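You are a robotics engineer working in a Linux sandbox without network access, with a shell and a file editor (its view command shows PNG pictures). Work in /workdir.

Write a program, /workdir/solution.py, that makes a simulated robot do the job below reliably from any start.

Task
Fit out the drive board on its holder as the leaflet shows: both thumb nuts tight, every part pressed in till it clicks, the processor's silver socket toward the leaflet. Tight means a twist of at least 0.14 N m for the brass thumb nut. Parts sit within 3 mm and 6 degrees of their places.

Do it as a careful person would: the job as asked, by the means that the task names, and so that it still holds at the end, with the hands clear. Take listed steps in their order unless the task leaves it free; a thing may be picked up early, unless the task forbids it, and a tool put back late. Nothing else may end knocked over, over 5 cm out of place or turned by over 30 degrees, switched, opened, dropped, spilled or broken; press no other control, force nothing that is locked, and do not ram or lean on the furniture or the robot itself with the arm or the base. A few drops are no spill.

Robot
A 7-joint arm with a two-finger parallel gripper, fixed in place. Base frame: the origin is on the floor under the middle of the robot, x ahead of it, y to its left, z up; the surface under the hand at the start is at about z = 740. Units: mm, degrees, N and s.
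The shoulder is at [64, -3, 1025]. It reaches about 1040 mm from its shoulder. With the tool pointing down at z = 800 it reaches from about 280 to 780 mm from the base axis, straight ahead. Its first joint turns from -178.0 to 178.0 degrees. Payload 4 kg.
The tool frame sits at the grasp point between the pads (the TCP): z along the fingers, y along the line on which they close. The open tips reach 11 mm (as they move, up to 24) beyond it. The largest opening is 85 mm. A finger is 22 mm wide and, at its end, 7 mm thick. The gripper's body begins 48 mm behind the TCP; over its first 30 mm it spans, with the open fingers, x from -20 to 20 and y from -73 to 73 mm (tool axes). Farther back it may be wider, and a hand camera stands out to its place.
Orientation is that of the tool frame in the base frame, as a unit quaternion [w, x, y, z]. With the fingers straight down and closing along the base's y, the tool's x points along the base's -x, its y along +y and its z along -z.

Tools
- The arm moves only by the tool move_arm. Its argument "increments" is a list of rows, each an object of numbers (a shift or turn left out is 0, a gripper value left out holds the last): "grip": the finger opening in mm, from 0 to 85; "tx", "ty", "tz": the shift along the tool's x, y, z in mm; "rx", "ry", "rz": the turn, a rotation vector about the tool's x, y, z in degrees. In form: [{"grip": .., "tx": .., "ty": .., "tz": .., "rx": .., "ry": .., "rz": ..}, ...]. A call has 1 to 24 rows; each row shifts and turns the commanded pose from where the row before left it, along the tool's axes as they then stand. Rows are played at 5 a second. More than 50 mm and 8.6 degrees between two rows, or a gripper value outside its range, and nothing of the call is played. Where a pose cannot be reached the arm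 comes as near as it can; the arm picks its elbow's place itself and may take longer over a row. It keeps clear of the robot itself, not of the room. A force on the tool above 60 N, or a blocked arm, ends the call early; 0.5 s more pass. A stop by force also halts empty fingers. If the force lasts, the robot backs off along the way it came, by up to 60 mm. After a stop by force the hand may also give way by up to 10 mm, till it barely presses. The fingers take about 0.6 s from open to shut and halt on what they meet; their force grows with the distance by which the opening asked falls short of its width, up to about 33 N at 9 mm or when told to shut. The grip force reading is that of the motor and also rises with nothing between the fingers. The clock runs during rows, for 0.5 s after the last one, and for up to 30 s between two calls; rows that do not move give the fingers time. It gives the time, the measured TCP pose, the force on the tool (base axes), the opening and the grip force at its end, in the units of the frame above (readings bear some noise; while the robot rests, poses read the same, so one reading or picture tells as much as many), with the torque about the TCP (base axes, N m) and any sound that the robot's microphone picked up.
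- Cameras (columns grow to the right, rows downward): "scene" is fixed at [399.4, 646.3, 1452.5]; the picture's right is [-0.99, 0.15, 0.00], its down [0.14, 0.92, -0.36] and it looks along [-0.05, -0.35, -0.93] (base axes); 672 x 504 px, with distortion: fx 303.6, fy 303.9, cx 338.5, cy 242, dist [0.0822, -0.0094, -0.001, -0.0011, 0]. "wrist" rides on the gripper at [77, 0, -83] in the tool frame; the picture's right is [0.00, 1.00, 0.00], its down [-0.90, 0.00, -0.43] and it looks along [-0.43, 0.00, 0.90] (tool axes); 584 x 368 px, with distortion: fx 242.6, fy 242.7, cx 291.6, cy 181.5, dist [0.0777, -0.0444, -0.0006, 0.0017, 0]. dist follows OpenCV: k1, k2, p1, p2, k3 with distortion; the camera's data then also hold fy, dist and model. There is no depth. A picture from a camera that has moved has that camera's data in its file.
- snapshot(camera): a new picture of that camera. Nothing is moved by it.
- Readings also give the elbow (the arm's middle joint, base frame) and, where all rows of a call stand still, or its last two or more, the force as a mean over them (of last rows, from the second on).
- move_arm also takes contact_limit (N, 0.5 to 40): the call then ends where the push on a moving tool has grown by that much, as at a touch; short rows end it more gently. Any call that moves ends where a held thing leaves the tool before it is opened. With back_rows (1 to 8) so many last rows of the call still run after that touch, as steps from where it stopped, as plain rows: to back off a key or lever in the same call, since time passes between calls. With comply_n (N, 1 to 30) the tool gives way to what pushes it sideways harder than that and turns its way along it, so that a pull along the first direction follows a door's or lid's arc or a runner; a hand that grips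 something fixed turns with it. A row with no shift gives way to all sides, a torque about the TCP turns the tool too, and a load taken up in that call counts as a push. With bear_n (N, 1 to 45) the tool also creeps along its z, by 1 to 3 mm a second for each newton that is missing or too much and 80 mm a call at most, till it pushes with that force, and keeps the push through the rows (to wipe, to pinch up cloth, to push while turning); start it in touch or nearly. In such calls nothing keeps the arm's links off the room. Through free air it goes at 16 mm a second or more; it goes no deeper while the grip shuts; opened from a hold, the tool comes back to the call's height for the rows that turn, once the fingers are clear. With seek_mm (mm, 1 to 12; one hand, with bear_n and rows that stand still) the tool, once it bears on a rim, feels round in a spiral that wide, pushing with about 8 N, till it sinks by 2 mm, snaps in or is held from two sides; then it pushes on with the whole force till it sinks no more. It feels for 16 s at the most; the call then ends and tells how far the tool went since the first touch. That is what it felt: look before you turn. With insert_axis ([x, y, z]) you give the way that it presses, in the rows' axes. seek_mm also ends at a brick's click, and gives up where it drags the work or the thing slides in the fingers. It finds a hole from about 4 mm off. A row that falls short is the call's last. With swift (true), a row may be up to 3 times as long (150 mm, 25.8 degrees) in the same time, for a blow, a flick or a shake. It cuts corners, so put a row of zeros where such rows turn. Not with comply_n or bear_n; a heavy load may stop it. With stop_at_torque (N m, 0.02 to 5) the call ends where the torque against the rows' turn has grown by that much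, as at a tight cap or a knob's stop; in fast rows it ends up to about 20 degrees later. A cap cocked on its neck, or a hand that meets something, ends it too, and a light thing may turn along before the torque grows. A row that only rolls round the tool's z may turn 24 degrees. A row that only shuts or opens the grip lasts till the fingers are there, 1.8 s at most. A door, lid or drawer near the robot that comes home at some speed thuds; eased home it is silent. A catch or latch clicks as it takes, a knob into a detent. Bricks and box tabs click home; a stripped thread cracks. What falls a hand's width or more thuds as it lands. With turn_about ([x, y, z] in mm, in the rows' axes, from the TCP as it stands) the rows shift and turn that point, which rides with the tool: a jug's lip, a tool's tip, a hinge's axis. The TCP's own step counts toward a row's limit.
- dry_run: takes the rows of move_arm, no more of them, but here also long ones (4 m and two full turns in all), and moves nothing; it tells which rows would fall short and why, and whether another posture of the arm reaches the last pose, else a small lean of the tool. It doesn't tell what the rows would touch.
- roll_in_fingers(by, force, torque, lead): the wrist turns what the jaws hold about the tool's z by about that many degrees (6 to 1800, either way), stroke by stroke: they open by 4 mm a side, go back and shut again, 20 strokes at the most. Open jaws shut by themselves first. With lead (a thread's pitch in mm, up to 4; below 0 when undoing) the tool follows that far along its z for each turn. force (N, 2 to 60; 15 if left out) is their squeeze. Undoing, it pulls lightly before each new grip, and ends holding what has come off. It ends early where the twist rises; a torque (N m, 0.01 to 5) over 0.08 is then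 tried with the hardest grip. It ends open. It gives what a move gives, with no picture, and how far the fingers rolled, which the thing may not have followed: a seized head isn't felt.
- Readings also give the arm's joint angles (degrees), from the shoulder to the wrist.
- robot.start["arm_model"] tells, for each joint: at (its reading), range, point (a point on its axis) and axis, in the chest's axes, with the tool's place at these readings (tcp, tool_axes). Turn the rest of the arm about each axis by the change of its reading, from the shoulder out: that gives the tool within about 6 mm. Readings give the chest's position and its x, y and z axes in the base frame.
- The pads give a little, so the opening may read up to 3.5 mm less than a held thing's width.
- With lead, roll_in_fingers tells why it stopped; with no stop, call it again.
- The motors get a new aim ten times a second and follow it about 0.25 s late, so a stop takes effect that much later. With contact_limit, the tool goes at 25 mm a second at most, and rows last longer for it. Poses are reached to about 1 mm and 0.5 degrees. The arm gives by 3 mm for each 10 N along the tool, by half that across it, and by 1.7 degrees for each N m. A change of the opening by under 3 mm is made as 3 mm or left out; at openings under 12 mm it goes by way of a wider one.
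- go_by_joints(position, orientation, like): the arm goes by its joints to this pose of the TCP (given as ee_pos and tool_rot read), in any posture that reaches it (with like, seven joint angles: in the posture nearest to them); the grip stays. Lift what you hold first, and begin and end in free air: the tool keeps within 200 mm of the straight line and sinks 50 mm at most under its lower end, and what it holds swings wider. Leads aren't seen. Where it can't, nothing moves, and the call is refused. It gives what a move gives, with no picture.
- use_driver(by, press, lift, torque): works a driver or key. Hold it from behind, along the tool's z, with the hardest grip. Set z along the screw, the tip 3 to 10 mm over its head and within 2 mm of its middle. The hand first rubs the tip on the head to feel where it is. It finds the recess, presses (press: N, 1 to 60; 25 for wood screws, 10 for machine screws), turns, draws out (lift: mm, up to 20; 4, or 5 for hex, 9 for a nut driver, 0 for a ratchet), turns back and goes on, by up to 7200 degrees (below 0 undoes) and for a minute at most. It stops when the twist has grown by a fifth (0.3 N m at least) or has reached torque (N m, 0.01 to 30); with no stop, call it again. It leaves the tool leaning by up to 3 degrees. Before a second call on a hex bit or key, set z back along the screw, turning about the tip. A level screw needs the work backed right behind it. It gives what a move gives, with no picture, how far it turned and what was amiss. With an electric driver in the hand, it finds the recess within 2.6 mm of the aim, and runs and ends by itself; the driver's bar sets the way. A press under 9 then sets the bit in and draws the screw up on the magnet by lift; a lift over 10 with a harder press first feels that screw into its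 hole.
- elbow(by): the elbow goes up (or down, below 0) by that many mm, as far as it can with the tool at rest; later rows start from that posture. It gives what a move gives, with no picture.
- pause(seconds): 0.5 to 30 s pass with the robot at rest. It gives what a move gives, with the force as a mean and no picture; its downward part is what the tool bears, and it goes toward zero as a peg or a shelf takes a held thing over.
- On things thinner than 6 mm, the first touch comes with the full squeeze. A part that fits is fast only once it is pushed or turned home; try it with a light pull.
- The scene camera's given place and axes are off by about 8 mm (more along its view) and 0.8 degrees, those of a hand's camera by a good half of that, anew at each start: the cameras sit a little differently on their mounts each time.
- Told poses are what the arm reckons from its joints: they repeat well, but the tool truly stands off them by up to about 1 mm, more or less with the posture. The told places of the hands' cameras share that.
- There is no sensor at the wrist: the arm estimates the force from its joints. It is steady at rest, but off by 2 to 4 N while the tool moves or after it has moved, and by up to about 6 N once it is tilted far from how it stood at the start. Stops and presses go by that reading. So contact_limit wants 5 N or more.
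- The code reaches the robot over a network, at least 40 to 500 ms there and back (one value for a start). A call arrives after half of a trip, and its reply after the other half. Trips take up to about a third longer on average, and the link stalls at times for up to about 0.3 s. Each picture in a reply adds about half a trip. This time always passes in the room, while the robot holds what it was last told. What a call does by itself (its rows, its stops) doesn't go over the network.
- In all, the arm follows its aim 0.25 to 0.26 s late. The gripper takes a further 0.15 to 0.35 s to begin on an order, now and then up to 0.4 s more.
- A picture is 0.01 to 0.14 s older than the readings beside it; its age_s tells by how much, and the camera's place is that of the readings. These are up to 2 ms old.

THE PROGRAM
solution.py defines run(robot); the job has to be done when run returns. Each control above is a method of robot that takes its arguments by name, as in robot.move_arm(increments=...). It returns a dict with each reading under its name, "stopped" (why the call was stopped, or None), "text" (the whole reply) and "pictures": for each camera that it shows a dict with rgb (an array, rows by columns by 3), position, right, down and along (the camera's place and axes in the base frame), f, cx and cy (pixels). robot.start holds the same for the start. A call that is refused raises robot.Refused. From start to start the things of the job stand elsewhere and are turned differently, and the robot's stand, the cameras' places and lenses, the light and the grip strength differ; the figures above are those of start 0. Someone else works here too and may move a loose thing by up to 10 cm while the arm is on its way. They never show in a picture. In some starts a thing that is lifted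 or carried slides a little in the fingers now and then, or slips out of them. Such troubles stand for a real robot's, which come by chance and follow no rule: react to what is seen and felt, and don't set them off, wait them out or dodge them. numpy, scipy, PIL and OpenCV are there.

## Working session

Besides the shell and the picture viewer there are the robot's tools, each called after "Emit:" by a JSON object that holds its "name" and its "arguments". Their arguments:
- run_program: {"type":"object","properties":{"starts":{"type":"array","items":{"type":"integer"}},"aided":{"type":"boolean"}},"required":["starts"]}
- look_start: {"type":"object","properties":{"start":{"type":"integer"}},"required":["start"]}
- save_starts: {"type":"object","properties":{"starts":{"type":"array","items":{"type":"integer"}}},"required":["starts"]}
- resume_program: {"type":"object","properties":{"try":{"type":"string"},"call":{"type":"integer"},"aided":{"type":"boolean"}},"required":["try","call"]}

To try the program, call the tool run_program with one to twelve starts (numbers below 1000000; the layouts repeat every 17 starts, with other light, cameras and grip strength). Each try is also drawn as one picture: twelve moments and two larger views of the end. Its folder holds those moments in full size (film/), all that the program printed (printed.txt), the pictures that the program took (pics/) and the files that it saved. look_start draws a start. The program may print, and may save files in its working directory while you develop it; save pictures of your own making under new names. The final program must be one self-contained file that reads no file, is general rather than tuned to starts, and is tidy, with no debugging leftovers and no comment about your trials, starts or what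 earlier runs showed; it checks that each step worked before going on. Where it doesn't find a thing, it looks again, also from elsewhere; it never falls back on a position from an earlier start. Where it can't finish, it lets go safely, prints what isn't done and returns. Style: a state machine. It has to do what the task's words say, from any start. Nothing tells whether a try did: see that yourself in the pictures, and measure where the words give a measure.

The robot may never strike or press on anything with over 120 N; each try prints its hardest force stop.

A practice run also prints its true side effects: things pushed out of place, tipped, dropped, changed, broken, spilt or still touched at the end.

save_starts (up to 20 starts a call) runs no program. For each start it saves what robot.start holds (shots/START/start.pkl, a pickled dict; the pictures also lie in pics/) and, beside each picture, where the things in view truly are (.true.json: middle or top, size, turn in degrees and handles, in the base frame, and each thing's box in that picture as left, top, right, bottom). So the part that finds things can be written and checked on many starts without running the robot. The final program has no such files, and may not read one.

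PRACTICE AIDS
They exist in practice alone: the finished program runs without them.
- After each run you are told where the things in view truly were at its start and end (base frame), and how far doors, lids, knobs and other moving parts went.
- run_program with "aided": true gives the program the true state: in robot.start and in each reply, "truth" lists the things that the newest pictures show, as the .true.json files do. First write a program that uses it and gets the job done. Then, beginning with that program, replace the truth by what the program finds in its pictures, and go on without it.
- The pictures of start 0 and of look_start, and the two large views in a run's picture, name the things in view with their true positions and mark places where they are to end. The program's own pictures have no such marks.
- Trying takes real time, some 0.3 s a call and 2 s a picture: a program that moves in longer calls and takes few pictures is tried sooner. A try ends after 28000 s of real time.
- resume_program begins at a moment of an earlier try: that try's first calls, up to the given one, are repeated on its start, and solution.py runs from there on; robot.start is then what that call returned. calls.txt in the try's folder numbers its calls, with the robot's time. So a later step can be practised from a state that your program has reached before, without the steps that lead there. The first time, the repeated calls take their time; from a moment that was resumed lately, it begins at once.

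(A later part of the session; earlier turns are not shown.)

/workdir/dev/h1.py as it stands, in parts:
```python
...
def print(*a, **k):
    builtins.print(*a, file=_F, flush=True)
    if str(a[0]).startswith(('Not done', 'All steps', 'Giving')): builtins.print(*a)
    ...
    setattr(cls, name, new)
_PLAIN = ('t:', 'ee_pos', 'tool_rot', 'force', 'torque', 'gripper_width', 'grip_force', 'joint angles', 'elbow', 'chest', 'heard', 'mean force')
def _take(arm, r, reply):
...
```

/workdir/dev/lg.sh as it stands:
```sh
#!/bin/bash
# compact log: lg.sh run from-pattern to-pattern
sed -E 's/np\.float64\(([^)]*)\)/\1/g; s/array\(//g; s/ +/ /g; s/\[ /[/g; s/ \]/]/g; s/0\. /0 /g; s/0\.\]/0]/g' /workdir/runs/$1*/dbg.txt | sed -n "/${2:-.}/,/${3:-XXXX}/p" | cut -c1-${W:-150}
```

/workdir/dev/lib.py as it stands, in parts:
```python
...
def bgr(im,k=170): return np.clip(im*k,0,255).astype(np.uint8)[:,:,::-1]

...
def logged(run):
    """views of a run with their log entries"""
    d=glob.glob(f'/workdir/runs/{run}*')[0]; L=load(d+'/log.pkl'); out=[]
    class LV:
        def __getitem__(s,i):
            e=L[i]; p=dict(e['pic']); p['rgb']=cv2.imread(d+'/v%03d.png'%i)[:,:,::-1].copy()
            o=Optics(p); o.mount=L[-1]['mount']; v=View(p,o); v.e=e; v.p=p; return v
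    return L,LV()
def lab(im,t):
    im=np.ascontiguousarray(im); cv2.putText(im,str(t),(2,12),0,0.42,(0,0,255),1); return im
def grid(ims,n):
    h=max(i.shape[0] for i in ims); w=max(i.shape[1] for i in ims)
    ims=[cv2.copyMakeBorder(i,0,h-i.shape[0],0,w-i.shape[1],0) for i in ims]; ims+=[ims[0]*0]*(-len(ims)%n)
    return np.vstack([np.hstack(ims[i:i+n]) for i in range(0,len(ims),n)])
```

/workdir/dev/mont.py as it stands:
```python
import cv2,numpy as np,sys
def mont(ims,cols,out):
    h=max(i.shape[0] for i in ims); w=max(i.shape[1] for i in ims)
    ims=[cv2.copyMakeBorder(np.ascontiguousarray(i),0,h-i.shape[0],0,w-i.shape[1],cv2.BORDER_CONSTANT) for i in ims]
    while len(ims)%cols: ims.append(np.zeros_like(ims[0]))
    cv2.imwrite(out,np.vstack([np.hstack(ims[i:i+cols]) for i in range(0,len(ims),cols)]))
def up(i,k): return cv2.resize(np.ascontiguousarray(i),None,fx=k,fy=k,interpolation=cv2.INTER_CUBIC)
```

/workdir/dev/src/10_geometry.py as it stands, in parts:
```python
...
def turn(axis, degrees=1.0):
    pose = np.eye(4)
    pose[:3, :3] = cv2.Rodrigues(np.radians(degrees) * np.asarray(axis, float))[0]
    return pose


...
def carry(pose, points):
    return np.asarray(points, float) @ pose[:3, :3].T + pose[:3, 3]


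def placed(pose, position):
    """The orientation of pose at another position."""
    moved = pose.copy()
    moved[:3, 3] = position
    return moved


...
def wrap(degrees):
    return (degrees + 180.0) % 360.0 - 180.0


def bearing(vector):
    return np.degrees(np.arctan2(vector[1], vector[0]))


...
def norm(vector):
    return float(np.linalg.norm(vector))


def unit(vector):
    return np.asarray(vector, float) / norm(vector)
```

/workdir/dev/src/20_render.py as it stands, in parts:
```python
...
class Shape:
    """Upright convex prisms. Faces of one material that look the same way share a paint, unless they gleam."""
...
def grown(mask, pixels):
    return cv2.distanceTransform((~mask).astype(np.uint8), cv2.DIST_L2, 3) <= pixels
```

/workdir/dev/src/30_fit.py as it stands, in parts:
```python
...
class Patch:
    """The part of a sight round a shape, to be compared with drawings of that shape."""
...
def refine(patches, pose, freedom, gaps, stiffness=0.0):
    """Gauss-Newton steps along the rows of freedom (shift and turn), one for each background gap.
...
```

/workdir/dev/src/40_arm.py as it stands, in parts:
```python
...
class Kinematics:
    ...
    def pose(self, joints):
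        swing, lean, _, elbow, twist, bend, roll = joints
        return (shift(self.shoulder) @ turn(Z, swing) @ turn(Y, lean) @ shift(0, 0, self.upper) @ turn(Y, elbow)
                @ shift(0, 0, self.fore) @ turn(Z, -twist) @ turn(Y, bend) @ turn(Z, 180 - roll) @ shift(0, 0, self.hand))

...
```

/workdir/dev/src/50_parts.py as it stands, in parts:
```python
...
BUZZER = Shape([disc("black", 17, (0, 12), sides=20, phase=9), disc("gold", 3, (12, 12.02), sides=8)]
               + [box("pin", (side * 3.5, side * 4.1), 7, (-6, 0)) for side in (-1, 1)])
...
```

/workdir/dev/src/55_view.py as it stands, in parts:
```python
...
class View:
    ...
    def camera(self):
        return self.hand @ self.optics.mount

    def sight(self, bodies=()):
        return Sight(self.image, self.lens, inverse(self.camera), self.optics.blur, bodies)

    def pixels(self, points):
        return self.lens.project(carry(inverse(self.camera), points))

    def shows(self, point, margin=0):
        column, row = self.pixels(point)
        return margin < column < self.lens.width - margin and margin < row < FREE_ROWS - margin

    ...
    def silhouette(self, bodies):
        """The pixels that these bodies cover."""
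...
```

Emit:
{"name": "run_program", "arguments": {"starts": [1,3,5,7,8,12,14,16], "aided": true}}

```text
start 1: the program ran to its end; ended at 271 s after 133 calls; force stops 0; side effects: none; picture: runs/038_start1/film.png
truly, at the start (base frame, mm): green drive board middle [473.0, 274.0, 754.0], turned -99.0 degrees; brass thumb nut middle [841.0, 382.0, 747.0], turned -128.0 degrees; brass thumb nut middle [658.0, 385.0, 747.0], turned -125.0 degrees; blue processor module middle [470.0, 136.0, 747.0], turned 13.0 degrees; red motor driver middle [750.0, 195.0, 747.0], turned -116.0 degrees; purple motor driver middle [842.0, 111.0, 747.0], turned 4.0 degrees; white motor driver middle [707.0, -83.0, 747.0], turned -45.0 degrees; orange relay middle [465.0, 67.0, 748.0], turned 35.0 degrees; round buzzer middle [500.0, 17.0, 749.0], turned 98.0 degrees; yellow fuse middle [815.0, 193.0, 742.0], turned -98.0 degrees; green terminal block middle [675.0, 35.0, 746.0], turned -142.0 degrees; green terminal block middle [634.0, -95.0, 746.0], turned -120.0 degrees; grey speed knob middle [554.0, 151.0, 748.0], turned 62.0 degrees; small gripper middle [615.0, -155.0, 801.0], turned -90.0 degrees; grey fuse stand middle [790.0, 120.0, 744.0], turned -90.0 degrees; wooden gripper stand middle [615.0, -155.0, 786.0], turned -90.0 degrees
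truly, at the end (base frame, mm): green drive board middle [669.0, 195.0, 772.0], turned -90.0 degrees; brass thumb nut middle [841.0, 382.0, 747.0], turned -128.0 degrees; brass thumb nut middle [658.0, 385.0, 747.0], turned -125.0 degrees; blue processor module middle [672.0, 261.0, 769.0], turned -90.0 degrees; red motor driver middle [750.0, 195.0, 747.0], turned -116.0 degrees; purple motor driver middle [842.0, 111.0, 747.0], turned 4.0 degrees; white motor driver middle [707.0, -83.0, 747.0], turned -45.0 degrees; orange relay middle [465.0, 67.0, 748.0], turned 35.0 degrees; round buzzer middle [669.0, 225.0, 771.0], turned -90.0 degrees; yellow fuse middle [815.0, 193.0, 742.0], turned -98.0 degrees; green terminal block middle [675.0, 35.0, 746.0], turned -142.0 degrees; green terminal block middle [634.0, -95.0, 746.0], turned -120.0 degrees; grey speed knob middle [554.0, 151.0, 748.0], turned 62.0 degrees
truly, parts that move: flat brown box lid flap turns from 90 (shut) to 0 (open) degrees: 0 at the start, 0 to 0 on the way, 0 at the end
All steps are done.

start 3: the program ran to its end; ended at 285 s after 136 calls; force stops 0; side effects: none; picture: runs/038_start3/film.png
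truly, at the start (base frame, mm): green drive board middle [738.0, 369.0, 754.0], turned 51.0 degrees; brass thumb nut middle [829.0, -63.0, 747.0], turned 134.0 degrees; brass thumb nut middle [510.0, 157.0, 747.0], turned -115.0 degrees; blue processor module middle [505.0, 22.0, 747.0], turned -99.0 degrees; red motor driver middle [760.0, -39.0, 747.0], turned 106.0 degrees; purple motor driver middle [756.0, 227.0, 747.0], turned 111.0 degrees; white motor driver middle [577.0, -73.0, 747.0], turned 154.0 degrees; orange relay middle [651.0, -112.0, 748.0], turned -95.0 degrees; round buzzer middle [540.0, 108.0, 749.0], turned 31.0 degrees; yellow fuse middle [771.0, 132.0, 742.0], turned 108.0 degrees; green terminal block middle [604.0, -159.0, 746.0], turned 103.0 degrees; green terminal block middle [519.0, -124.0, 746.0], turned 54.0 degrees; grey speed knob middle [465.0, -54.0, 748.0], turned 88.0 degrees; small gripper middle [615.0, -255.0, 801.0], turned -90.0 degrees; wooden gripper stand middle [615.0, -255.0, 786.0], turned -90.0 degrees; wrist servo middle [604.0, -345.0, 772.0], turned -90.0 degrees
truly, at the end (base frame, mm): green drive board middle [669.0, 95.0, 772.0], turned -90.0 degrees; brass thumb nut middle [510.0, 157.0, 747.0], turned -115.0 degrees; blue processor module middle [672.0, 161.0, 769.0], turned -90.0 degrees; red motor driver middle [760.0, -39.0, 747.0], turned 106.0 degrees; purple motor driver middle [756.0, 227.0, 747.0], turned 111.0 degrees; white motor driver middle [577.0, -73.0, 747.0], turned 154.0 degrees; orange relay middle [651.0, -112.0, 748.0], turned -95.0 degrees; round buzzer middle [669.0, 125.0, 771.0], turned -91.0 degrees; yellow fuse middle [771.0, 132.0, 742.0], turned 108.0 degrees; green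 terminal block middle [604.0, -159.0, 746.0], turned 103.0 degrees; green terminal block middle [519.0, -124.0, 746.0], turned 54.0 degrees; grey speed knob middle [465.0, -54.0, 748.0], turned 88.0 degrees
truly, parts that move: flat brown box lid flap turns from 90 (shut) to 0 (open) degrees: 0 at the start, 0 to 0 on the way, 0 at the end; flat brown box right lid wing turns from 90 (shut) to 0 (open) degrees: 0 at the start, 0 to 0 on the way, 0 at the end; flat brown box lid turns from 90 (shut) to 0 (open) degrees: 0 at the start, 0 to 0 on the way, 0 at the end
All steps are done.

start 5: the program ran to its end; ended at 333 s after 148 calls; force stops 0; side effects: none; picture: runs/038_start5/film.png
truly, at the start (base frame, mm): green drive board middle [752.0, 486.0, 754.0], turned 30.0 degrees; brass thumb nut middle [462.0, 184.0, 747.0], turned 46.0 degrees; brass thumb nut middle [550.0, 116.0, 747.0], turned -68.0 degrees; blue processor module middle [475.0, 128.0, 747.0], turned -20.0 degrees; red motor driver middle [720.0, 248.0, 747.0], turned 178.0 degrees; purple motor driver middle [646.0, 11.0, 747.0], turned 152.0 degrees; white motor driver middle [514.0, 379.0, 747.0], turned 166.0 degrees; orange relay middle [519.0, 243.0, 748.0], turned 46.0 degrees; round buzzer middle [524.0, 66.0, 749.0], turned 73.0 degrees; yellow fuse middle [744.0, -34.0, 742.0], turned -166.0 degrees; green terminal block middle [745.0, 111.0, 746.0], turned 100.0 degrees; green terminal block middle [595.0, 66.0, 746.0], turned 34.0 degrees; grey speed knob middle [684.0, 74.0, 748.0], turned -32.0 degrees; small gripper middle [565.0, -105.0, 801.0], turned -90.0 degrees; wrist servo middle [554.0, -195.0, 772.0], turned -90.0 degrees; wooden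 gripper stand middle [565.0, -105.0, 786.0], turned -90.0 degrees
truly, at the end (base frame, mm): green drive board middle [619.0, 245.0, 772.0], turned -90.0 degrees; brass thumb nut middle [462.0, 184.0, 747.0], turned 46.0 degrees; brass thumb nut middle [550.0, 116.0, 747.0], turned -68.0 degrees; blue processor module middle [622.0, 311.0, 770.0], turned -90.0 degrees; red motor driver middle [720.0, 248.0, 747.0], turned 178.0 degrees; purple motor driver middle [646.0, 11.0, 747.0], turned 152.0 degrees; white motor driver middle [514.0, 379.0, 747.0], turned 166.0 degrees; orange relay middle [519.0, 243.0, 748.0], turned 46.0 degrees; round buzzer middle [619.0, 275.0, 771.0], turned -90.0 degrees; yellow fuse middle [744.0, -34.0, 742.0], turned -166.0 degrees; green terminal block middle [745.0, 111.0, 746.0], turned 100.0 degrees; green terminal block middle [595.0, 66.0, 746.0], turned 34.0 degrees; grey speed knob middle [684.0, 74.0, 748.0], turned -32.0 degrees
All steps are done.

start 7: the program ran to its end; ended at 418 s after 203 calls; force stops 0; side effects: none; picture: runs/038_start7/film.png
truly, at the start (base frame, mm): green drive board middle [530.0, 345.0, 754.0], turned -40.0 degrees; brass thumb nut middle [672.0, 322.0, 747.0], turned -98.0 degrees; brass thumb nut middle [648.0, -93.0, 747.0], turned -34.0 degrees; blue processor module middle [476.0, -54.0, 747.0], turned -1.0 degrees; red motor driver middle [526.0, -50.0, 747.0], turned -11.0 degrees; purple motor driver middle [409.0, 90.0, 747.0], turned 67.0 degrees; white motor driver middle [359.0, -96.0, 747.0], turned -120.0 degrees; orange relay middle [677.0, 82.0, 748.0], turned -124.0 degrees; round buzzer middle [562.0, -190.0, 749.0], turned -167.0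 degrees; yellow fuse middle [603.0, -173.0, 742.0], turned -145.0 degrees; green terminal block middle [741.0, -88.0, 746.0], turned 56.0 degrees; green terminal block middle [367.0, -26.0, 746.0], turned 51.0 degrees; grey speed knob middle [418.0, 142.0, 748.0], turned 65.0 degrees; small gripper middle [515.0, -255.0, 801.0], turned -90.0 degrees; wrist servo middle [504.0, -345.0, 772.0], turned -90.0 degrees; wooden gripper stand middle [515.0, -255.0, 786.0], turned -90.0 degrees
truly, at the end (base frame, mm): green drive board middle [569.0, 95.0, 772.0], turned -90.0 degrees; brass thumb nut middle [672.0, 322.0, 747.0], turned -98.0 degrees; brass thumb nut middle [648.0, -93.0, 747.0], turned -34.0 degrees; blue processor module middle [572.0, 161.0, 769.0], turned -90.0 degrees; red motor driver middle [518.0, -60.0, 750.0], turned -65.0 degrees; purple motor driver middle [409.0, 90.0, 747.0], turned 67.0 degrees; white motor driver middle [359.0, -96.0, 747.0], turned -120.0 degrees; orange relay middle [677.0, 82.0, 748.0], turned -124.0 degrees; round buzzer middle [569.0, 125.0, 771.0], turned 90.0 degrees; yellow fuse middle [603.0, -173.0, 742.0], turned -145.0 degrees; green terminal block middle [741.0, -88.0, 746.0], turned 56.0 degrees; green terminal block middle [367.0, -26.0, 746.0], turned 51.0 degrees; grey speed knob middle [440.0, 220.0, 749.0], turned -6.0 degrees
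truly, parts that move: flat brown box lid flap turns from 90 (shut) to 0 (open) degrees: 0 at the start, 0 to 0 on the way, 0 at the end; flat brown box right lid wing turns from 90 (shut) to 0 (open) degrees: 0 at the start, 0 to 0 on the way, 0 at the end; flat brown box lid turns from 90 (shut) to 0 (open) degrees: 0 at the start, 0 to 0 on the way, 0 at the end
All steps are done.

start 8: the program ran to its end; ended at 450 s after 211 calls; force stops 0; side effects: none; picture: runs/038_start8/film.png
truly, at the start (base frame, mm): green drive board middle [595.0, 414.0, 754.0], turned -22.0 degrees; brass thumb nut middle [731.0, -146.0, 747.0], turned 143.0 degrees; brass thumb nut middle [733.0, 76.0, 747.0], turned -118.0 degrees; blue processor module middle [471.0, -87.0, 747.0], turned 168.0 degrees; red motor driver middle [537.0, -191.0, 747.0], turned 22.0 degrees; purple motor driver middle [459.0, 78.0, 747.0], turned -109.0 degrees; white motor driver middle [720.0, 277.0, 747.0], turned 164.0 degrees; orange relay middle [573.0, 262.0, 748.0], turned 24.0 degrees; round buzzer middle [396.0, -146.0, 749.0], turned 132.0 degrees; yellow fuse middle [574.0, -76.0, 742.0], turned -172.0 degrees; green terminal block middle [530.0, -119.0, 746.0], turned -137.0 degrees; green terminal block middle [627.0, 226.0, 746.0], turned 33.0 degrees; grey speed knob middle [685.0, 207.0, 748.0], turned -126.0 degrees; small gripper middle [515.0, -255.0, 801.0], turned -90.0 degrees; wooden gripper stand middle [515.0, -255.0, 786.0], turned -90.0 degrees; wrist servo middle [504.0, -345.0, 772.0], turned -90.0 degrees
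truly, at the end (base frame, mm): green drive board middle [569.0, 95.0, 772.0], turned -90.0 degrees; brass thumb nut middle [731.0, -146.0, 747.0], turned 143.0 degrees; brass thumb nut middle [733.0, 76.0, 747.0], turned -118.0 degrees; blue processor module middle [572.0, 161.0, 769.0], turned -90.0 degrees; red motor driver middle [537.0, -191.0, 747.0], turned 22.0 degrees; purple motor driver middle [459.0, 78.0, 747.0], turned -109.0 degrees; white motor driver middle [720.0, 277.0, 747.0], turned 164.0 degrees; orange relay middle [573.0, 262.0, 748.0], turned 24.0 degrees; round buzzer middle [569.0, 125.0, 771.0], turned 90.0 degrees; yellow fuse middle [574.0, -76.0, 742.0], turned -172.0 degrees; green terminal block middle [530.0, -119.0, 746.0], turned -137.0 degrees; green terminal block middle [627.0, 226.0, 746.0], turned 33.0 degrees; grey speed knob middle [700.0, 201.0, 749.0], turned 66.0 degrees
truly, parts that move: flat brown box lid flap turns from 90 (shut) to 0 (open) degrees: 0 at the start, 0 to 0 on the way, 0 at the end; flat brown box right lid wing turns from 90 (shut) to 0 (open) degrees: 0 at the start, 0 to 0 on the way, 0 at the end; flat brown box lid turns from 90 (shut) to 0 (open) degrees: 0 at the start, 0 to 0 on the way, 0 at the end
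All steps are done.

start 12: the program ran to its end; ended at 315 s after 145 calls; force stops 0; side effects: none; picture: runs/038_start12/film.png
truly, at the start (base frame, mm): green drive board middle [535.0, 454.0, 754.0], turned -149.0 degrees; brass thumb nut middle [728.0, 368.0, 747.0], turned -94.0 degrees; brass thumb nut middle [494.0, 270.0, 747.0], turned -54.0 degrees; blue processor module middle [443.0, 186.0, 747.0], turned 54.0 degrees; red motor driver middle [661.0, 7.0, 747.0], turned 168.0 degrees; purple motor driver middle [510.0, 146.0, 747.0], turned 139.0 degrees; white motor driver middle [719.0, 274.0, 747.0], turned 155.0 degrees; orange relay middle [543.0, 10.0, 748.0], turned 15.0 degrees; round buzzer middle [724.0, 225.0, 749.0], turned 37.0 degrees; yellow fuse middle [784.0, 302.0, 742.0], turned 147.0 degrees; green terminal block middle [632.0, 68.0, 746.0], turned -98.0 degrees; green terminal block middle [705.0, 70.0, 746.0], turned 176.0 degrees; grey speed knob middle [460.0, -29.0, 748.0], turned -110.0 degrees
truly, at the end (base frame, mm): green drive board middle [619.0, 195.0, 772.0], turned -90.0 degrees; brass thumb nut middle [728.0, 368.0, 747.0], turned -94.0 degrees; brass thumb nut middle [494.0, 270.0, 747.0], turned -54.0 degrees; blue processor module middle [622.0, 261.0, 769.0], turned -90.0 degrees; red motor driver middle [661.0, 7.0, 747.0], turned 168.0 degrees; purple motor driver middle [510.0, 146.0, 747.0], turned 139.0 degrees; white motor driver middle [784.0, 242.0, 747.0], turned 158.0 degrees; orange relay middle [543.0, 10.0, 748.0], turned 15.0 degrees; round buzzer middle [619.0, 225.0, 771.0], turned -90.0 degrees; green terminal block middle [632.0, 68.0, 746.0], turned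 -98.0 degrees; green terminal block middle [705.0, 70.0, 746.0], turned 176.0 degrees; grey speed knob middle [460.0, -29.0, 748.0], turned -110.0 degrees
truly, parts that move: flat brown box lid flap turns from 90 (shut) to 0 (open) degrees: 0 at the start, 0 to 0 on the way, 0 at the end
All steps are done.

start 14: the program ran to its end; ended at 308 s after 141 calls; force stops 0; side effects: none; picture: runs/038_start14/film.png
truly, at the start (base frame, mm): green drive board middle [570.0, 390.0, 754.0], turned 0.0 degrees; brass thumb nut middle [735.0, 327.0, 747.0], turned 7.0 degrees; brass thumb nut middle [649.0, 483.0, 747.0], turned 101.0 degrees; blue processor module middle [510.0, -85.0, 747.0], turned -26.0 degrees; red motor driver middle [673.0, 178.0, 747.0], turned 107.0 degrees; purple motor driver middle [400.0, 112.0, 747.0], turned 152.0 degrees; white motor driver middle [361.0, 161.0, 747.0], turned -164.0 degrees; orange relay middle [716.0, -48.0, 748.0], turned 175.0 degrees; round buzzer middle [556.0, 305.0, 749.0], turned 24.0 degrees; yellow fuse middle [442.0, 241.0, 742.0], turned -61.0 degrees; green terminal block middle [732.0, 239.0, 746.0], turned 71.0 degrees; green terminal block middle [522.0, 34.0, 746.0], turned -43.0 degrees; grey speed knob middle [636.0, 39.0, 748.0], turned -98.0 degrees; small gripper middle [515.0, -155.0, 801.0], turned -90.0 degrees; wrist servo middle [504.0, -245.0, 772.0], turned -90.0 degrees; wooden gripper stand middle [515.0, -155.0, 786.0], turned -90.0 degrees
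truly, at the end (base frame, mm): green drive board middle [569.0, 194.0, 772.0], turned -90.0 degrees; brass thumb nut middle [735.0, 327.0, 747.0], turned 7.0 degrees; brass thumb nut middle [649.0, 483.0, 747.0], turned 101.0 degrees; blue processor module middle [572.0, 260.0, 769.0], turned -90.0 degrees; red motor driver middle [673.0, 178.0, 747.0], turned 107.0 degrees; purple motor driver middle [400.0, 112.0, 747.0], turned 152.0 degrees; white motor driver middle [361.0, 161.0, 747.0], turned -164.0 degrees; orange relay middle [716.0, -48.0, 748.0], turned 175.0 degrees; round buzzer middle [569.0, 224.0, 771.0], turned -90.0 degrees; yellow fuse middle [442.0, 241.0, 742.0], turned -61.0 degrees; green terminal block middle [732.0, 239.0, 746.0], turned 71.0 degrees; green terminal block middle [522.0, 34.0, 746.0], turned -43.0 degrees; grey speed knob middle [636.0, 39.0, 748.0], turned -98.0 degrees; grey fuse stand middle [690.0, 120.0, 744.0], turned -90.0 degrees
truly, parts that move: flat brown box lid flap turns from 90 (shut) to 0 (open) degrees: 0 at the start, 0 to 0 on the way, 0 at the end
All steps are done.

start 16: the program ran to its end; ended at 429 s after 201 calls; force stops 0; side effects: none; picture: runs/038_start16/film.png
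truly, at the start (base frame, mm): green drive board middle [490.0, 375.0, 754.0], turned 55.0 degrees; brass thumb nut middle [498.0, -90.0, 747.0], turned -107.0 degrees; brass thumb nut middle [468.0, 193.0, 747.0], turned -84.0 degrees; blue processor module middle [772.0, 5.0, 747.0], turned -102.0 degrees; red motor driver middle [546.0, 20.0, 747.0], turned -133.0 degrees; purple motor driver middle [667.0, -1.0, 747.0], turned 131.0 degrees; white motor driver middle [685.0, 369.0, 747.0], turned -55.0 degrees; orange relay middle [667.0, -89.0, 748.0], turned 149.0 degrees; round buzzer middle [742.0, -125.0, 749.0], turned 13.0 degrees; yellow fuse middle [755.0, 218.0, 742.0], turned -70.0 degrees; green terminal block middle [747.0, 146.0, 746.0], turned 83.0 degrees; green terminal block middle [580.0, -99.0, 746.0], turned -126.0 degrees; grey speed knob middle [594.0, -24.0, 748.0], turned -143.0 degrees
truly, at the end (base frame, mm): green drive board middle [619.0, 146.0, 772.0], turned -90.0 degrees; brass thumb nut middle [498.0, -90.0, 747.0], turned -107.0 degrees; brass thumb nut middle [468.0, 193.0, 747.0], turned -84.0 degrees; blue processor module middle [622.0, 212.0, 769.0], turned -90.0 degrees; red motor driver middle [546.0, 20.0, 747.0], turned -133.0 degrees; purple motor driver middle [667.0, -1.0, 747.0], turned 131.0 degrees; white motor driver middle [685.0, 369.0, 747.0], turned -55.0 degrees; orange relay middle [667.0, -89.0, 748.0], turned 149.0 degrees; round buzzer middle [619.0, 176.0, 771.0], turned -90.0 degrees; yellow fuse middle [755.0, 218.0, 742.0], turned -70.0 degrees; green terminal block middle [747.0, 146.0, 746.0], turned 83.0 degrees; green terminal block middle [580.0, -99.0, 746.0], turned -126.0 degrees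; grey speed knob middle [480.0, 41.0, 750.0], turned -18.0 degrees
truly, parts that move: flat brown box lid flap turns from 90 (shut) to 0 (open) degrees: 0 at the start, 0 to 0 on the way, 0 at the end; flat brown box right lid wing turns from 90 (shut) to 0 (open) degrees: 0 at the start, 0 to 0 on the way, 0 at the end
All steps are done.
```

```bash
cd /workdir/dev; for s in 7 8 16; do echo == $s; W=120 ./lg.sh 038_start$s/ "Fitted: board" | grep -v "^ insert\|^ push\|gripped\|heard"; done; grep -h "text\|short" ../runs/038*/dbg.txt | cut -c1-250 | head; grep -h "^end" ../runs/038*/dbg.txt | tr '\n' ' '
```

```text
== 7
== 8
== 16
   text 12.2 joints allow a turn about the tool's z of: [230.0, -230.0]
   text 16.1 joints allow a turn about the tool's z of: [230.0, -230.0]
   text 20.0 joints allow a turn about the tool's z of: [230.0, -230.0]
   text 23.9 joints allow a turn about the tool's z of: [180.0, -180.0]
   text 27.4 joints allow a turn about the tool's z of: [180.0, -180.0]
   text 31.0 joints allow a turn about the tool's z of: [180.0, -180.0]
   text 34.1 joints allow a turn about the tool's z of: [180.0, -180.0]
   text 39.1 joints allow a turn about the tool's z of: [180.0, -180.0]
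   text 42.6 joints allow a turn about the tool's z of: [170.0, -270.0]
   text 48.8 joints allow a turn about the tool's z of: [60.0, -320.0]
end t 271.4 cpu 14 end t 314.7 cpu 22 end t 308.4 cpu 15 end t 428.5 cpu 31 end t 285.4 cpu 17 end t 333.0 cpu 21 end t 418.3 cpu 33 end t 449.4 cpu 34 sed: can't read /workdir/runs/038_start7/*/dbg.txt: No such file or directory
sed: can't read /workdir/runs/038_start8/*/dbg.txt: No such file or directory
sed: can't read /workdir/runs/038_start16/*/dbg.txt: No such file or directory
```

```bash
cd /workdir/dev; sed -i "s/'heard', 'mean force')/'heard', 'mean force', 'joints allow')/" h1.py; cat > lg.sh <<'E'
#!/bin/bash
# compact log: lg.sh run from-pattern to-pattern
grep -v "text [0-9.]* joints allow[^/]*$" /workdir/runs/$1/dbg.txt | sed -E 's/np\.float64\(([^)]*)\)/\1/g; s/array\(//g; s/ +/ /g; s/\[ /[/g; s/ \]/]/g; s/0\. /0 /g; s/0\.\]/0]/g' | sed -n "/${2:-.}/,/${3:-XXXX}/p" | cut -c1-${W:-150}
E
for s in 7 8 16; do echo == $s; W=125 ./lg.sh 038_start$s "Fitted: board" | grep -v "^ insert\|^ push\|gripped\|heard\|align share"; done; grep -h "text\|short" ../runs/038*/dbg.txt | grep -v "text [0-9.]* joints allow[^/]*$" | cut -c1-250 | head
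```

```text
== 7
Fitted: board
 v25 want processor at [476.53 -54.82]: ('processor', 0.27, 'up', [0., 0., 1.])) 1 6.5s
[146] plan processor: FIT c1 w17.8 lean -0>-0 from [476.51 -54.95] to [572.52 160.12]
 v26 refit ([-0.11, -0.09, 0 , 0 , 0 , -0.31]), 'err [0.41 -0.32 0] yaw -1.0 tilt 0') flaw 0.49
 v27 slide -1.1 tilt -1
 v28 slide 0.1 tilt -0
Fitted: processor
 v29 want buzzer at [418.85 141.58]: ('buzzer', 0.27, 'up', [-1., 0., 0])) 0 1.3s
[218] plan buzzer: put c11 w16.8 lean -46>44 from [414.15 144.55] to [440 220]
 v31 refit ([0 , -0 , 0.84, 1.33, 0 , -0]), 'err [-144.62 332.45 -0.6] yaw -167.0 tilt 0') flaw 0.31
 v36 want buzzer at [409.27 89.14]: ('buzzer', 0.81, 'up', [-1., 0., 0])) 0 1.0s
 v37 want buzzer at [525.95 -50.96]: ('buzzer', 0.74, 'up', [-1., 0., 0])) 0 1.0s
[276] plan buzzer: put c9 w16.8 lean -46>44 from [523.87 -53.95] to [520 -60]
 v39 refit ([0 , -1.53, 1.78, -9.28, -0 , 0]), 'err [-34.38 139.16 -0.6] yaw -167.0 tilt 0') flaw 0.73
 text 304.4 joints allow a turn about the tool's z of: [150.0, -320.0] / stopped in row 1: the force on the tool changed by a
 v41 want buzzer at [518.66 -60.55]: ('buzzer', 1.12, 'up', [0., 0., 1.])) 0 1.3s
 v44 want buzzer at [562.37 -191.01]: ('buzzer', 0.04, 'up', [0., 0., 1.])) 0 0.3s
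 pins 2 -167.0
[341] plan buzzer: FIT c5 w17 lean 7>7 from [562.55 -191.12] to [570.22 124.11]
 v47 refit ([-0.21, -0.47, 0 , 0 , 0 , 0]), 'err [0.65 -0.61 0.01] yaw -167.0 tilt 0') flaw 0.06
 v48 slide -1.3 tilt 1
 v49 slide -0.2 tilt 11
Fitted: buzzer
[414 v50] finish 
All steps are done.
end t 418.3 cpu 33
== 8
Fitted: board
 v37 want processor at [470.52 -87.18]: ('processor', 0.56, 'up', [0., 0., 1.])) 1 3.4s
[193] plan processor: FIT c1 w17.8 lean -0>-0 from [470.06 -87.22] to [570.29 160.18]
 v38 refit ([-0.34, -0.16, 0 , 0 , 0 , 0.17]), 'err [-0.72 -0.84 0] yaw 168.0 tilt 0') flaw 0.66
 v39 slide -0.5 tilt -2
 v40 slide -0.2 tilt -0
Fitted: processor
 v41 want buzzer at [684.13 205.32]: ('buzzer', 0.35, 'up', [-1., 0., 0])) 0 1.2s
[266] plan buzzer: put c10 w16.8 lean 44>-46 from [689.61 204.67] to [700 200]
 v43 refit ([0 , 0.18, -0.22, 1.87, 0 , -0]), 'err [290.83 350.71 -0.6] yaw 132.0 tilt 0') flaw 0.51
 v48 want buzzer at [626.47 224.51]: ('buzzer', 0.98, 'up', [0., 0., 1.])) 0 0.9s
 v49 want buzzer at [720.26 275.64]: ('buzzer', 1.2, 'up', [0., 0., 1.])) 0 0.4s
 v51 want buzzer at [571.78 259.77]: ('buzzer', 1.2, 'up', [-1., 0., 0])) 0 1.2s
 v52 want buzzer at [732.32 74.52]: ('buzzer', 0.99, 'up', [0., 0., 1.])) 0 1.0s
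 v53 want buzzer at [458.34 77.16]: ('buzzer', 1.16, 'up', [0., 0., 1.])) 0 0.9s
 v54 want buzzer at [796.23 44.33]: ('buzzer', 4.12, 'up', [0., 0., 1.])) 0 0.2s
 v55 want buzzer at [573.94 -77.09]: ('buzzer', 1.49, 'up', [0., 0., 1.])) 0 0.8s
 v56 want buzzer at [529.03 -119.62]: ('buzzer', 1.1, 'up', [0., 0., 1.])) 0 0.4s
 v57 want buzzer at [730.33 -146.45]: ('buzzer', 1.21, 'up', [-1., 0., 0])) 0 0.4s
 v58 want buzzer at [795.98 -101.42]: ('buzzer', 1.9, 'up', [0., 0., 1.])) 0 0.3s
 v59 want buzzer at [395.4 -146.55]: ('buzzer', 0.03, 'up', [0., 0., 1.])) 0 0.4s
 pins 4 132.0
[392] plan buzzer: FIT c1 w17 lean -0>-0 from [395.28 -146.76] to [568.9 123.95]
 v64 refit ([-0.23, 0.15, 0 , 0 , 0 , 0]), 'err [-0.77 -0.48 0.01] yaw 132.0 tilt 0') flaw 0.05
 v65 slide 0.2 tilt 6
 v66 slide -0.9 tilt -10
Fitted: buzzer
[443 v67] finish 
All steps are done.
end t 449.4 cpu 34
== 16
Fitted: board
 v25 want processor at [769.65 2.81]: ('processor', 0.55, 'up', [0., 0., 1.])) 1 2.2s
[158] plan processor: put c10 w17.8 lean -20>-20 from [769.27 3.65] to [739.4 -19.59]
 v27 refit ([0.05, 0.24, 0 , 0 , 0 , -1.61]), 'err [-1.8 -1.59 0] yaw -102.0 tilt 0') flaw 0.28
 v29 want processor at [740.21 -21.05]: ('processor', 0.36, 'up', [0., 0., 1.])) 1 2.5s
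[179] plan processor: FIT c0 w17.8 lean -0>-0 from [739.67 -20.12] to [620.4 209.54]
 v30 refit ([0.27, 0.05, 0 , 0 , 0 , 0.24]), 'err [-1.85 -1.79 0] yaw -125.0 tilt 0') flaw 0.57
 v31 slide -0.1 tilt -1
 v32 slide -0.1 tilt -1
Fitted: processor
 v33 want buzzer at [593.13 -26.2]: ('buzzer', 0.34, 'up', [-0., 0., -1.])) 0 1.0s
[244] plan buzzer: put c29 w16.8 lean -0>-0 from [592.95 -26.5] to [600 -20]
 v35 refit ([0.02, 0.79, 0 , 0 , 0 , 0]), 'err [-149.08 99.29 0.01] yaw 13.0 tilt 0') flaw 0.38
 v37 want buzzer at [600.23 -20.38]: ('buzzer', 0.35, 'up', [-0., 0., -1.])) 0 1.0s
[275] plan buzzer: put c40 w16.8 lean 44>-46 from [599.98 -20.87] to [480.93 42.86]
 v39 refit ([0.05, -0.06, 0 , 0 , 0 , 0]), 'err [-141.93 104.15 0.01] yaw 13.0 tilt 0') flaw 0.47
 v44 want buzzer at [545.73 17.72]: ('buzzer', 0.98, 'up', [0., 0., 1.])) 0 0.8s
 v45 want buzzer at [466.35 191.49]: ('buzzer', 1.28, 'up', [-1., 0., 0])) 0 1.3s
 v46 want buzzer at [496.32 -91.54]: ('buzzer', 1.22, 'up', [-1., 0., 0])) 0 0.4s
 v47 want buzzer at [577.99 -100.91]: ('buzzer', 1.0, 'up', [-1., 0., 0])) 0 0.4s
 v48 want buzzer at [665.99 -3.57]: ('buzzer', 1.16, 'up', [0., 0., 1.])) 0 0.9s
 v49 want buzzer at [667.44 -92.42]: ('buzzer', 1.73, 'up', [0., 0., 1.])) 0 0.4s
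 v50 want buzzer at [740.44 -126.24]: ('buzzer', 0.04, 'up', [0., 0., 1.])) 0 0.3s
 pins 2 13.0
[367] plan buzzer: FIT c-1 w17 lean -0>-0 from [740.6 -126.52] to [618.35 173.39]
 v53 refit ([-0.12, 0.11, 0 , 0 , 0 , 0]), 'err [-1.54 -1.44 0.01] yaw 13.0 tilt 0') flaw 0.05
 v54 slide 0.3 tilt 4
 v55 slide -0.0 tilt 8
Fitted: buzzer
[420 v56] finish 
All steps are done.
end t 428.5 cpu 31
   text 304.4 joints allow a turn about the tool's z of: [150.0, -320.0] / stopped in row 1: the force on the tool changed by as much as was asked; the commanded pose now lies on the row's line, as far along as the tool got
```

```bash
cd /workdir/dev; W=110 ./lg.sh 038_start8 "measure_holder" "plan processor" | grep -v "^ insert\|^ push\|gripped\|heard"; cat > t7.py <<'E'
from lib import *
ims=[]
for s in (1,3,5,7,8,12,14,16):
    L,V=logged(f'038_start{s}/'[:-1] if s!=1 else '038_start1/')
    for i,e in enumerate(L):
        if e['name']=='read_pins':
            v=V[i]; c=v.pixels(e['part'][:3,3]).astype(int); T=[t for t in e['truth'] if 'buzzer' in t['name']]
            rel=(T[0]['yaw']-bearing(v.camera[:3,2]))%180 if T else -1
            ims.append(lab(cv2.resize(bgr(v.image,230)[c[1]-28:c[1]+22,c[0]-22:c[0]+22],None,fx=3.4,fy=3.4,interpolation=cv2.INTER_CUBIC),f"{s}:{i} {rel:.0f} d{norm(v.camera[:3,3]-e['part'][:3,3]):.0f}"))
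cv2.imwrite('a.png',grid(ims,8))
E
export OMP_NUM_THREADS=1; sed -i "s#d=glob.glob(f'/workdir/runs/{run}\*')\[0\]#d='/workdir/runs/'+run#" lib.py; python3 t7.py
```

```text
[46 v9] measure_holder board
 holder [569.21 94.17 740.46] [4.75 3.17 -7.59]
[155] plan board: FIT c5 w16 lean -1>-0 from [594.69 412.41] to [569.21 94.17]
 v34 refit ([0.17, -0.23, 0.56, -0.33, 0.12, -0.1]), 'err [-0.3 -1.91 -0.39] yaw -22.0 tilt 0') flaw 0
 v35 align share 0.79 [-0.13 0.29 0.12 0.09 0.04 0.06] 15.6 err [-0.69 -0.58 -0.08] yaw -90.0 tilt 1
 lay_board 6 0 at [-0.6 0.3 -0.2] F [0.3 -0.1 4.] w 15.6
Fitted: board
 v37 want processor at [470.52 -87.18]: ('processor', 0.56, 'up', [0., 0., 1.])) 1 3.4s
[193] plan processor: FIT c1 w17.8 lean -0>-0 from [470.06 -87.22] to [570.29 160.18]
```

View /workdir/dev/a.png

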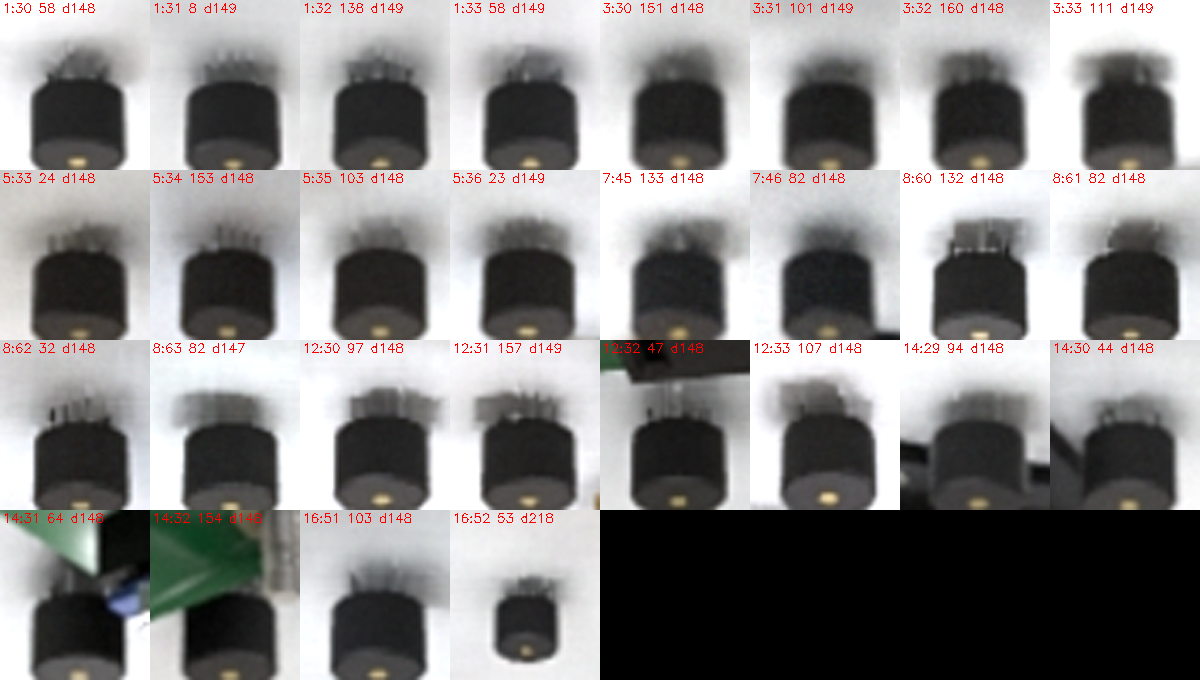

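```bash
cd /workdir/dev; cat > t8.py <<'E'
from lib import *
ims=[]
def crop(v,P,t,k=7,w=20,lo=0.15,hi=1.0):
    c=v.pixels(P).astype(int); g=v.image[c[1]-w:c[1]+w,c[0]-w:c[0]+w]
    return lab(cv2.resize(bgr((g-lo)/(hi-lo),255),None,fx=k,fy=k,interpolation=cv2.INTER_CUBIC),t)
for s,I in ((1,(31,32)),(5,(33,34,35)),(8,(60,62)),(12,(31,))):
    L,V=logged(f'038_start{s}')
    for i in I:
        v=V[i]; T=[t for t in L[i]['truth'] if 'buzzer' in t['name']]; rel=(T[0]['yaw']-bearing(v.camera[:3,2]))%180
        ims.append(crop(v,L[i]['part'][:3,3],f'{s}:{i} {rel:.0f}'))
L,V=logged('037_start7')
for i in range(84,132):
    T=[t for t in L[i]['truth'] if 'buzzer' in t['name']]
    if T and norm(V[i].camera[:3,3]-T[0]['centre'])<185 and V[i].shows(np.array(T[0]['centre']),20) and len(ims)<12: ims.append(crop(V[i],np.array(T[0]['centre']),f"{i} {T[0]['yaw']} {T[0]['tilt']}"))
cv2.imwrite('a.png',grid(ims,4))
E
export OMP_NUM_THREADS=1; python3 t8.py
```

```text
(no output)
```

View /workdir/dev/a.png

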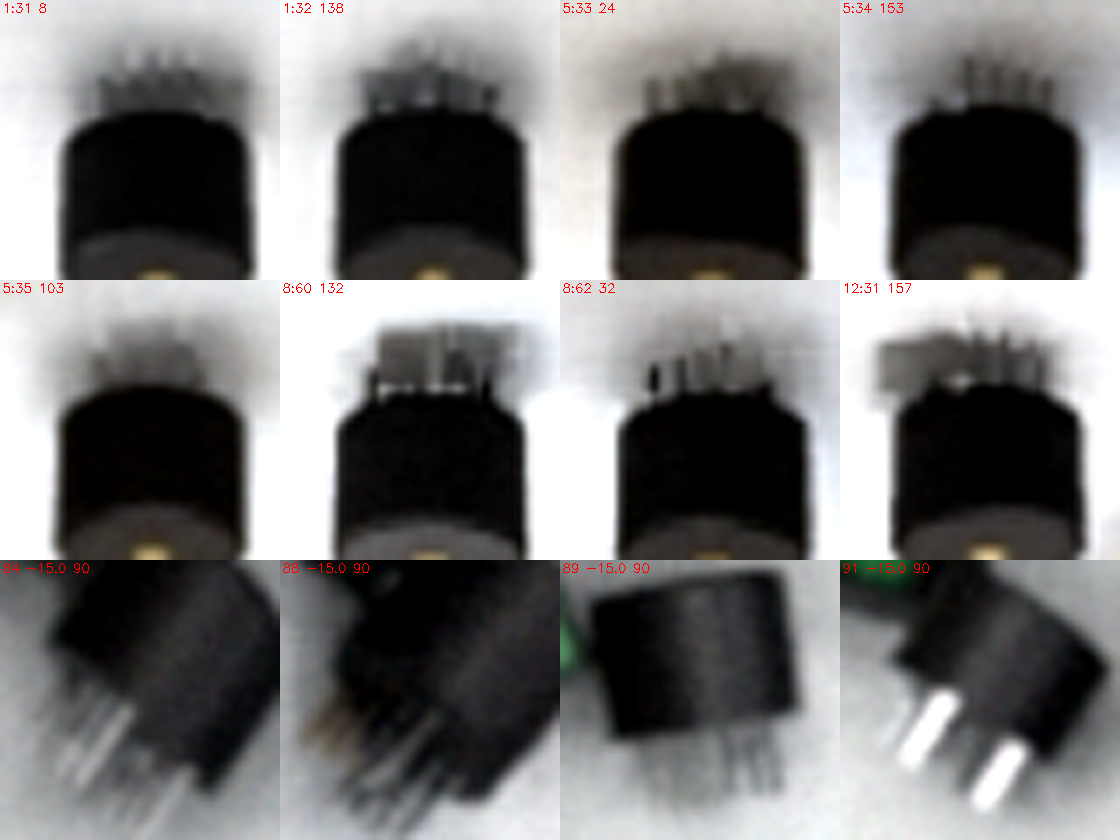

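```bash
cd /workdir/dev; cat > t9.py <<'E'
from lib import *
BODY=Shape(BUZZER.solids[:2])
PINS=np.array([(x,y,0) for x in (-3.8,3.8) for y in (-3.81,-1.27,1.27,3.81)])
def curve(v,pose,yaws,sig=0.8,mode=0):
    s=v.sight(); pose,_=refine([Patch(s,BODY,pose,11)],pose,np.c_[s.eye[:2,:3],np.zeros((2,3))],(4,3,2,1.5,1.5))
    g=v.image.mean(2); free=~grown(v.silhouette([(BODY,pose)]),1.5)
    side=unit(np.cross(Z,v.camera[:3,3]-pose[:3,3])); px=norm(v.camera[:3,3]-pose[:3,3])/243
    out=[]
    for yaw in yaws:
        P=carry(placed(turn(Z,yaw),pose[:3,3]),PINS)[:,None]+np.linspace(-5.7,-1,9)[:,None]*Z
        def at(im,d): return cv2.remap(im,v.pixels(P+d*side).astype(np.float32),None,cv2.INTER_CUBIC)
        w=at(free.astype(np.float32),0)>0.9; d=max(1.1,1.6*px)
        r=((at(g,-d)+at(g,d))/2-at(g,0))*w
        out.append(r.sum() if mode==0 else (abs(r.sum(1))).sum())
    return np.array(out)
yaws=np.arange(0,180,3)
import matplotlib; matplotlib.use('Agg'); import matplotlib.pyplot as plt
E
python3 -c "import matplotlib" 2>&1; sed -i '$d' t9.py; cat >> t9.py <<'E'
for s in (1,3,5,7,8,12,14,16):
    L,V=logged(f'038_start{s}'); tot=0; o=[]
    for i,e in enumerate(L):
        if e['name']=='read_pins':
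            T=[t for t in e['truth'] if 'buzzer' in t['name']]
            if not T: continue
            c=curve(V[i],e['part'],T[0]['yaw']+yaws-90); tot=tot+c; o.append('%d(%.1f)'%(yaws[c.argmax()]-90,c.max()))
    b=yaws[tot.argmax()]-90; far=abs(wrap(2*(yaws-90-b)))>40
    print(s,o,'sum',b,'%.1f vs %.1f'%(tot.max(),tot[far].max()))
E
export OMP_NUM_THREADS=1; python3 t9.py
```

```text
Traceback (most recent call last):
  File "<string>", line 1, in <module>
    import matplotlib
ModuleNotFoundError: No module named 'matplotlib'
1 ['0(0.7)', '0(0.7)', '78(0.4)', '0(0.5)'] sum 0 2.2 vs 1.6
3 ['57(0.2)', '6(0.3)', '15(0.5)', '-15(0.8)'] sum -15 1.3 vs 1.1
5 ['-3(0.6)', '-3(1.0)', '-6(0.5)', '12(0.2)'] sum -3 2.2 vs 1.4
7 ['-12(0.4)', '0(0.4)'] sum -9 0.6 vs 0.6
8 ['12(0.7)', '-9(0.6)', '-3(1.5)', '-75(0.4)'] sum 0 2.0 vs 1.6
12 ['-75(0.9)', '12(0.7)', '-12(0.6)', '-84(0.4)'] sum -75 1.7 vs 1.6
14 ['75(0.3)', '-18(0.5)', '75(0.6)', '-63(0.3)'] sum 72 1.1 vs 1.1
16 ['-90(0.8)', '-45(0.3)'] sum -90 0.9 vs 0.8
```

```bash
cd /workdir/dev; for s in 1 3 5 7 8 12 14 16; do echo -n "$s: "; W=200 ./lg.sh 038_start$s "plan processor: FIT" | grep "^ insert\|^ push\|snap\|Fitted" | awk '/insert|push/{gsub(/[][]/,""); printf "%s%s:%s ", substr($1,1,1),$2,$7; next} /snap/{printf "* ";next} {printf "| "}'; echo; done
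```

```text
1: i5:5.8 i5:5.5 i7:4.9 i9:3.2 p13:3.2 * p16:0.1 p19:0.1 | i5:2. p13:0.7 * p16:-0.3 p19:-0.3 | 
3: i5:5.9 i5:5.3 i7:4.9 i9:3.1 p13:3.1 * p16:-0.2 p19:-0.2 | i5:4.4 i5:1.5 p13:0.1 p16:-0 * p19:-1.2 p22:-1.2 | 
5: i5:6. i5:5.5 i7:5.1 i9:3.5 i11:1.3 * p13:0.8 p16:0.8 | i5:2.5 p13:0.3 p16:0.1 * p19:-0.9 p22:-0.9 | 
7: i5:5.9 i5:5.4 i7:5.1 i9:3.9 i11:3.1 p13:3.1 * p16:0.2 p19:0.1 | i5:4.3 i5:3.5 i7:1.8 p13:0.9 p16:0.9 p19:0.8 p22:0.8 p12:1.3 p18:1.2 * p25:0.2 p32:0.1 | 
8: i5:5.5 i5:4.9 i7:4.6 i9:4.3 i11:2.6 p13:2.6 p16:2.1 * p19:-0.5 p22:-0.5 | i5:4.6 i5:2.4 p13:0.5 p16:0.4 p19:0.3 * p22:-0.7 | 
12: i5:6. i5:5.9 i7:5.4 i9:4.1 i11:2.3 * p13:0.8 p16:0.6 | i5:5. i5:2.5 p13:0.7 p16:0.5 * p19:-0.1 p22:-0.1 | 
14: i5:6. i5:5.6 i7:5.4 i9:4.5 i11:3.3 p13:3.3 * p16:0.3 p19:0.1 | i5:6.2 i5:4.2 i7:0.9 p13:0.6 p16:0.6 p19:0.5 * p22:-0.6 | 
16: i5:5.2 i5:4.7 i7:4.7 i9:3.4 i11:2.4 p13:2.4 * p16:-0.4 p19:-0.4 | i5:4.4 i5:1.4 p13:0.4 p16:0.3 * p19:-1.1 p22:-1.1 | 
```

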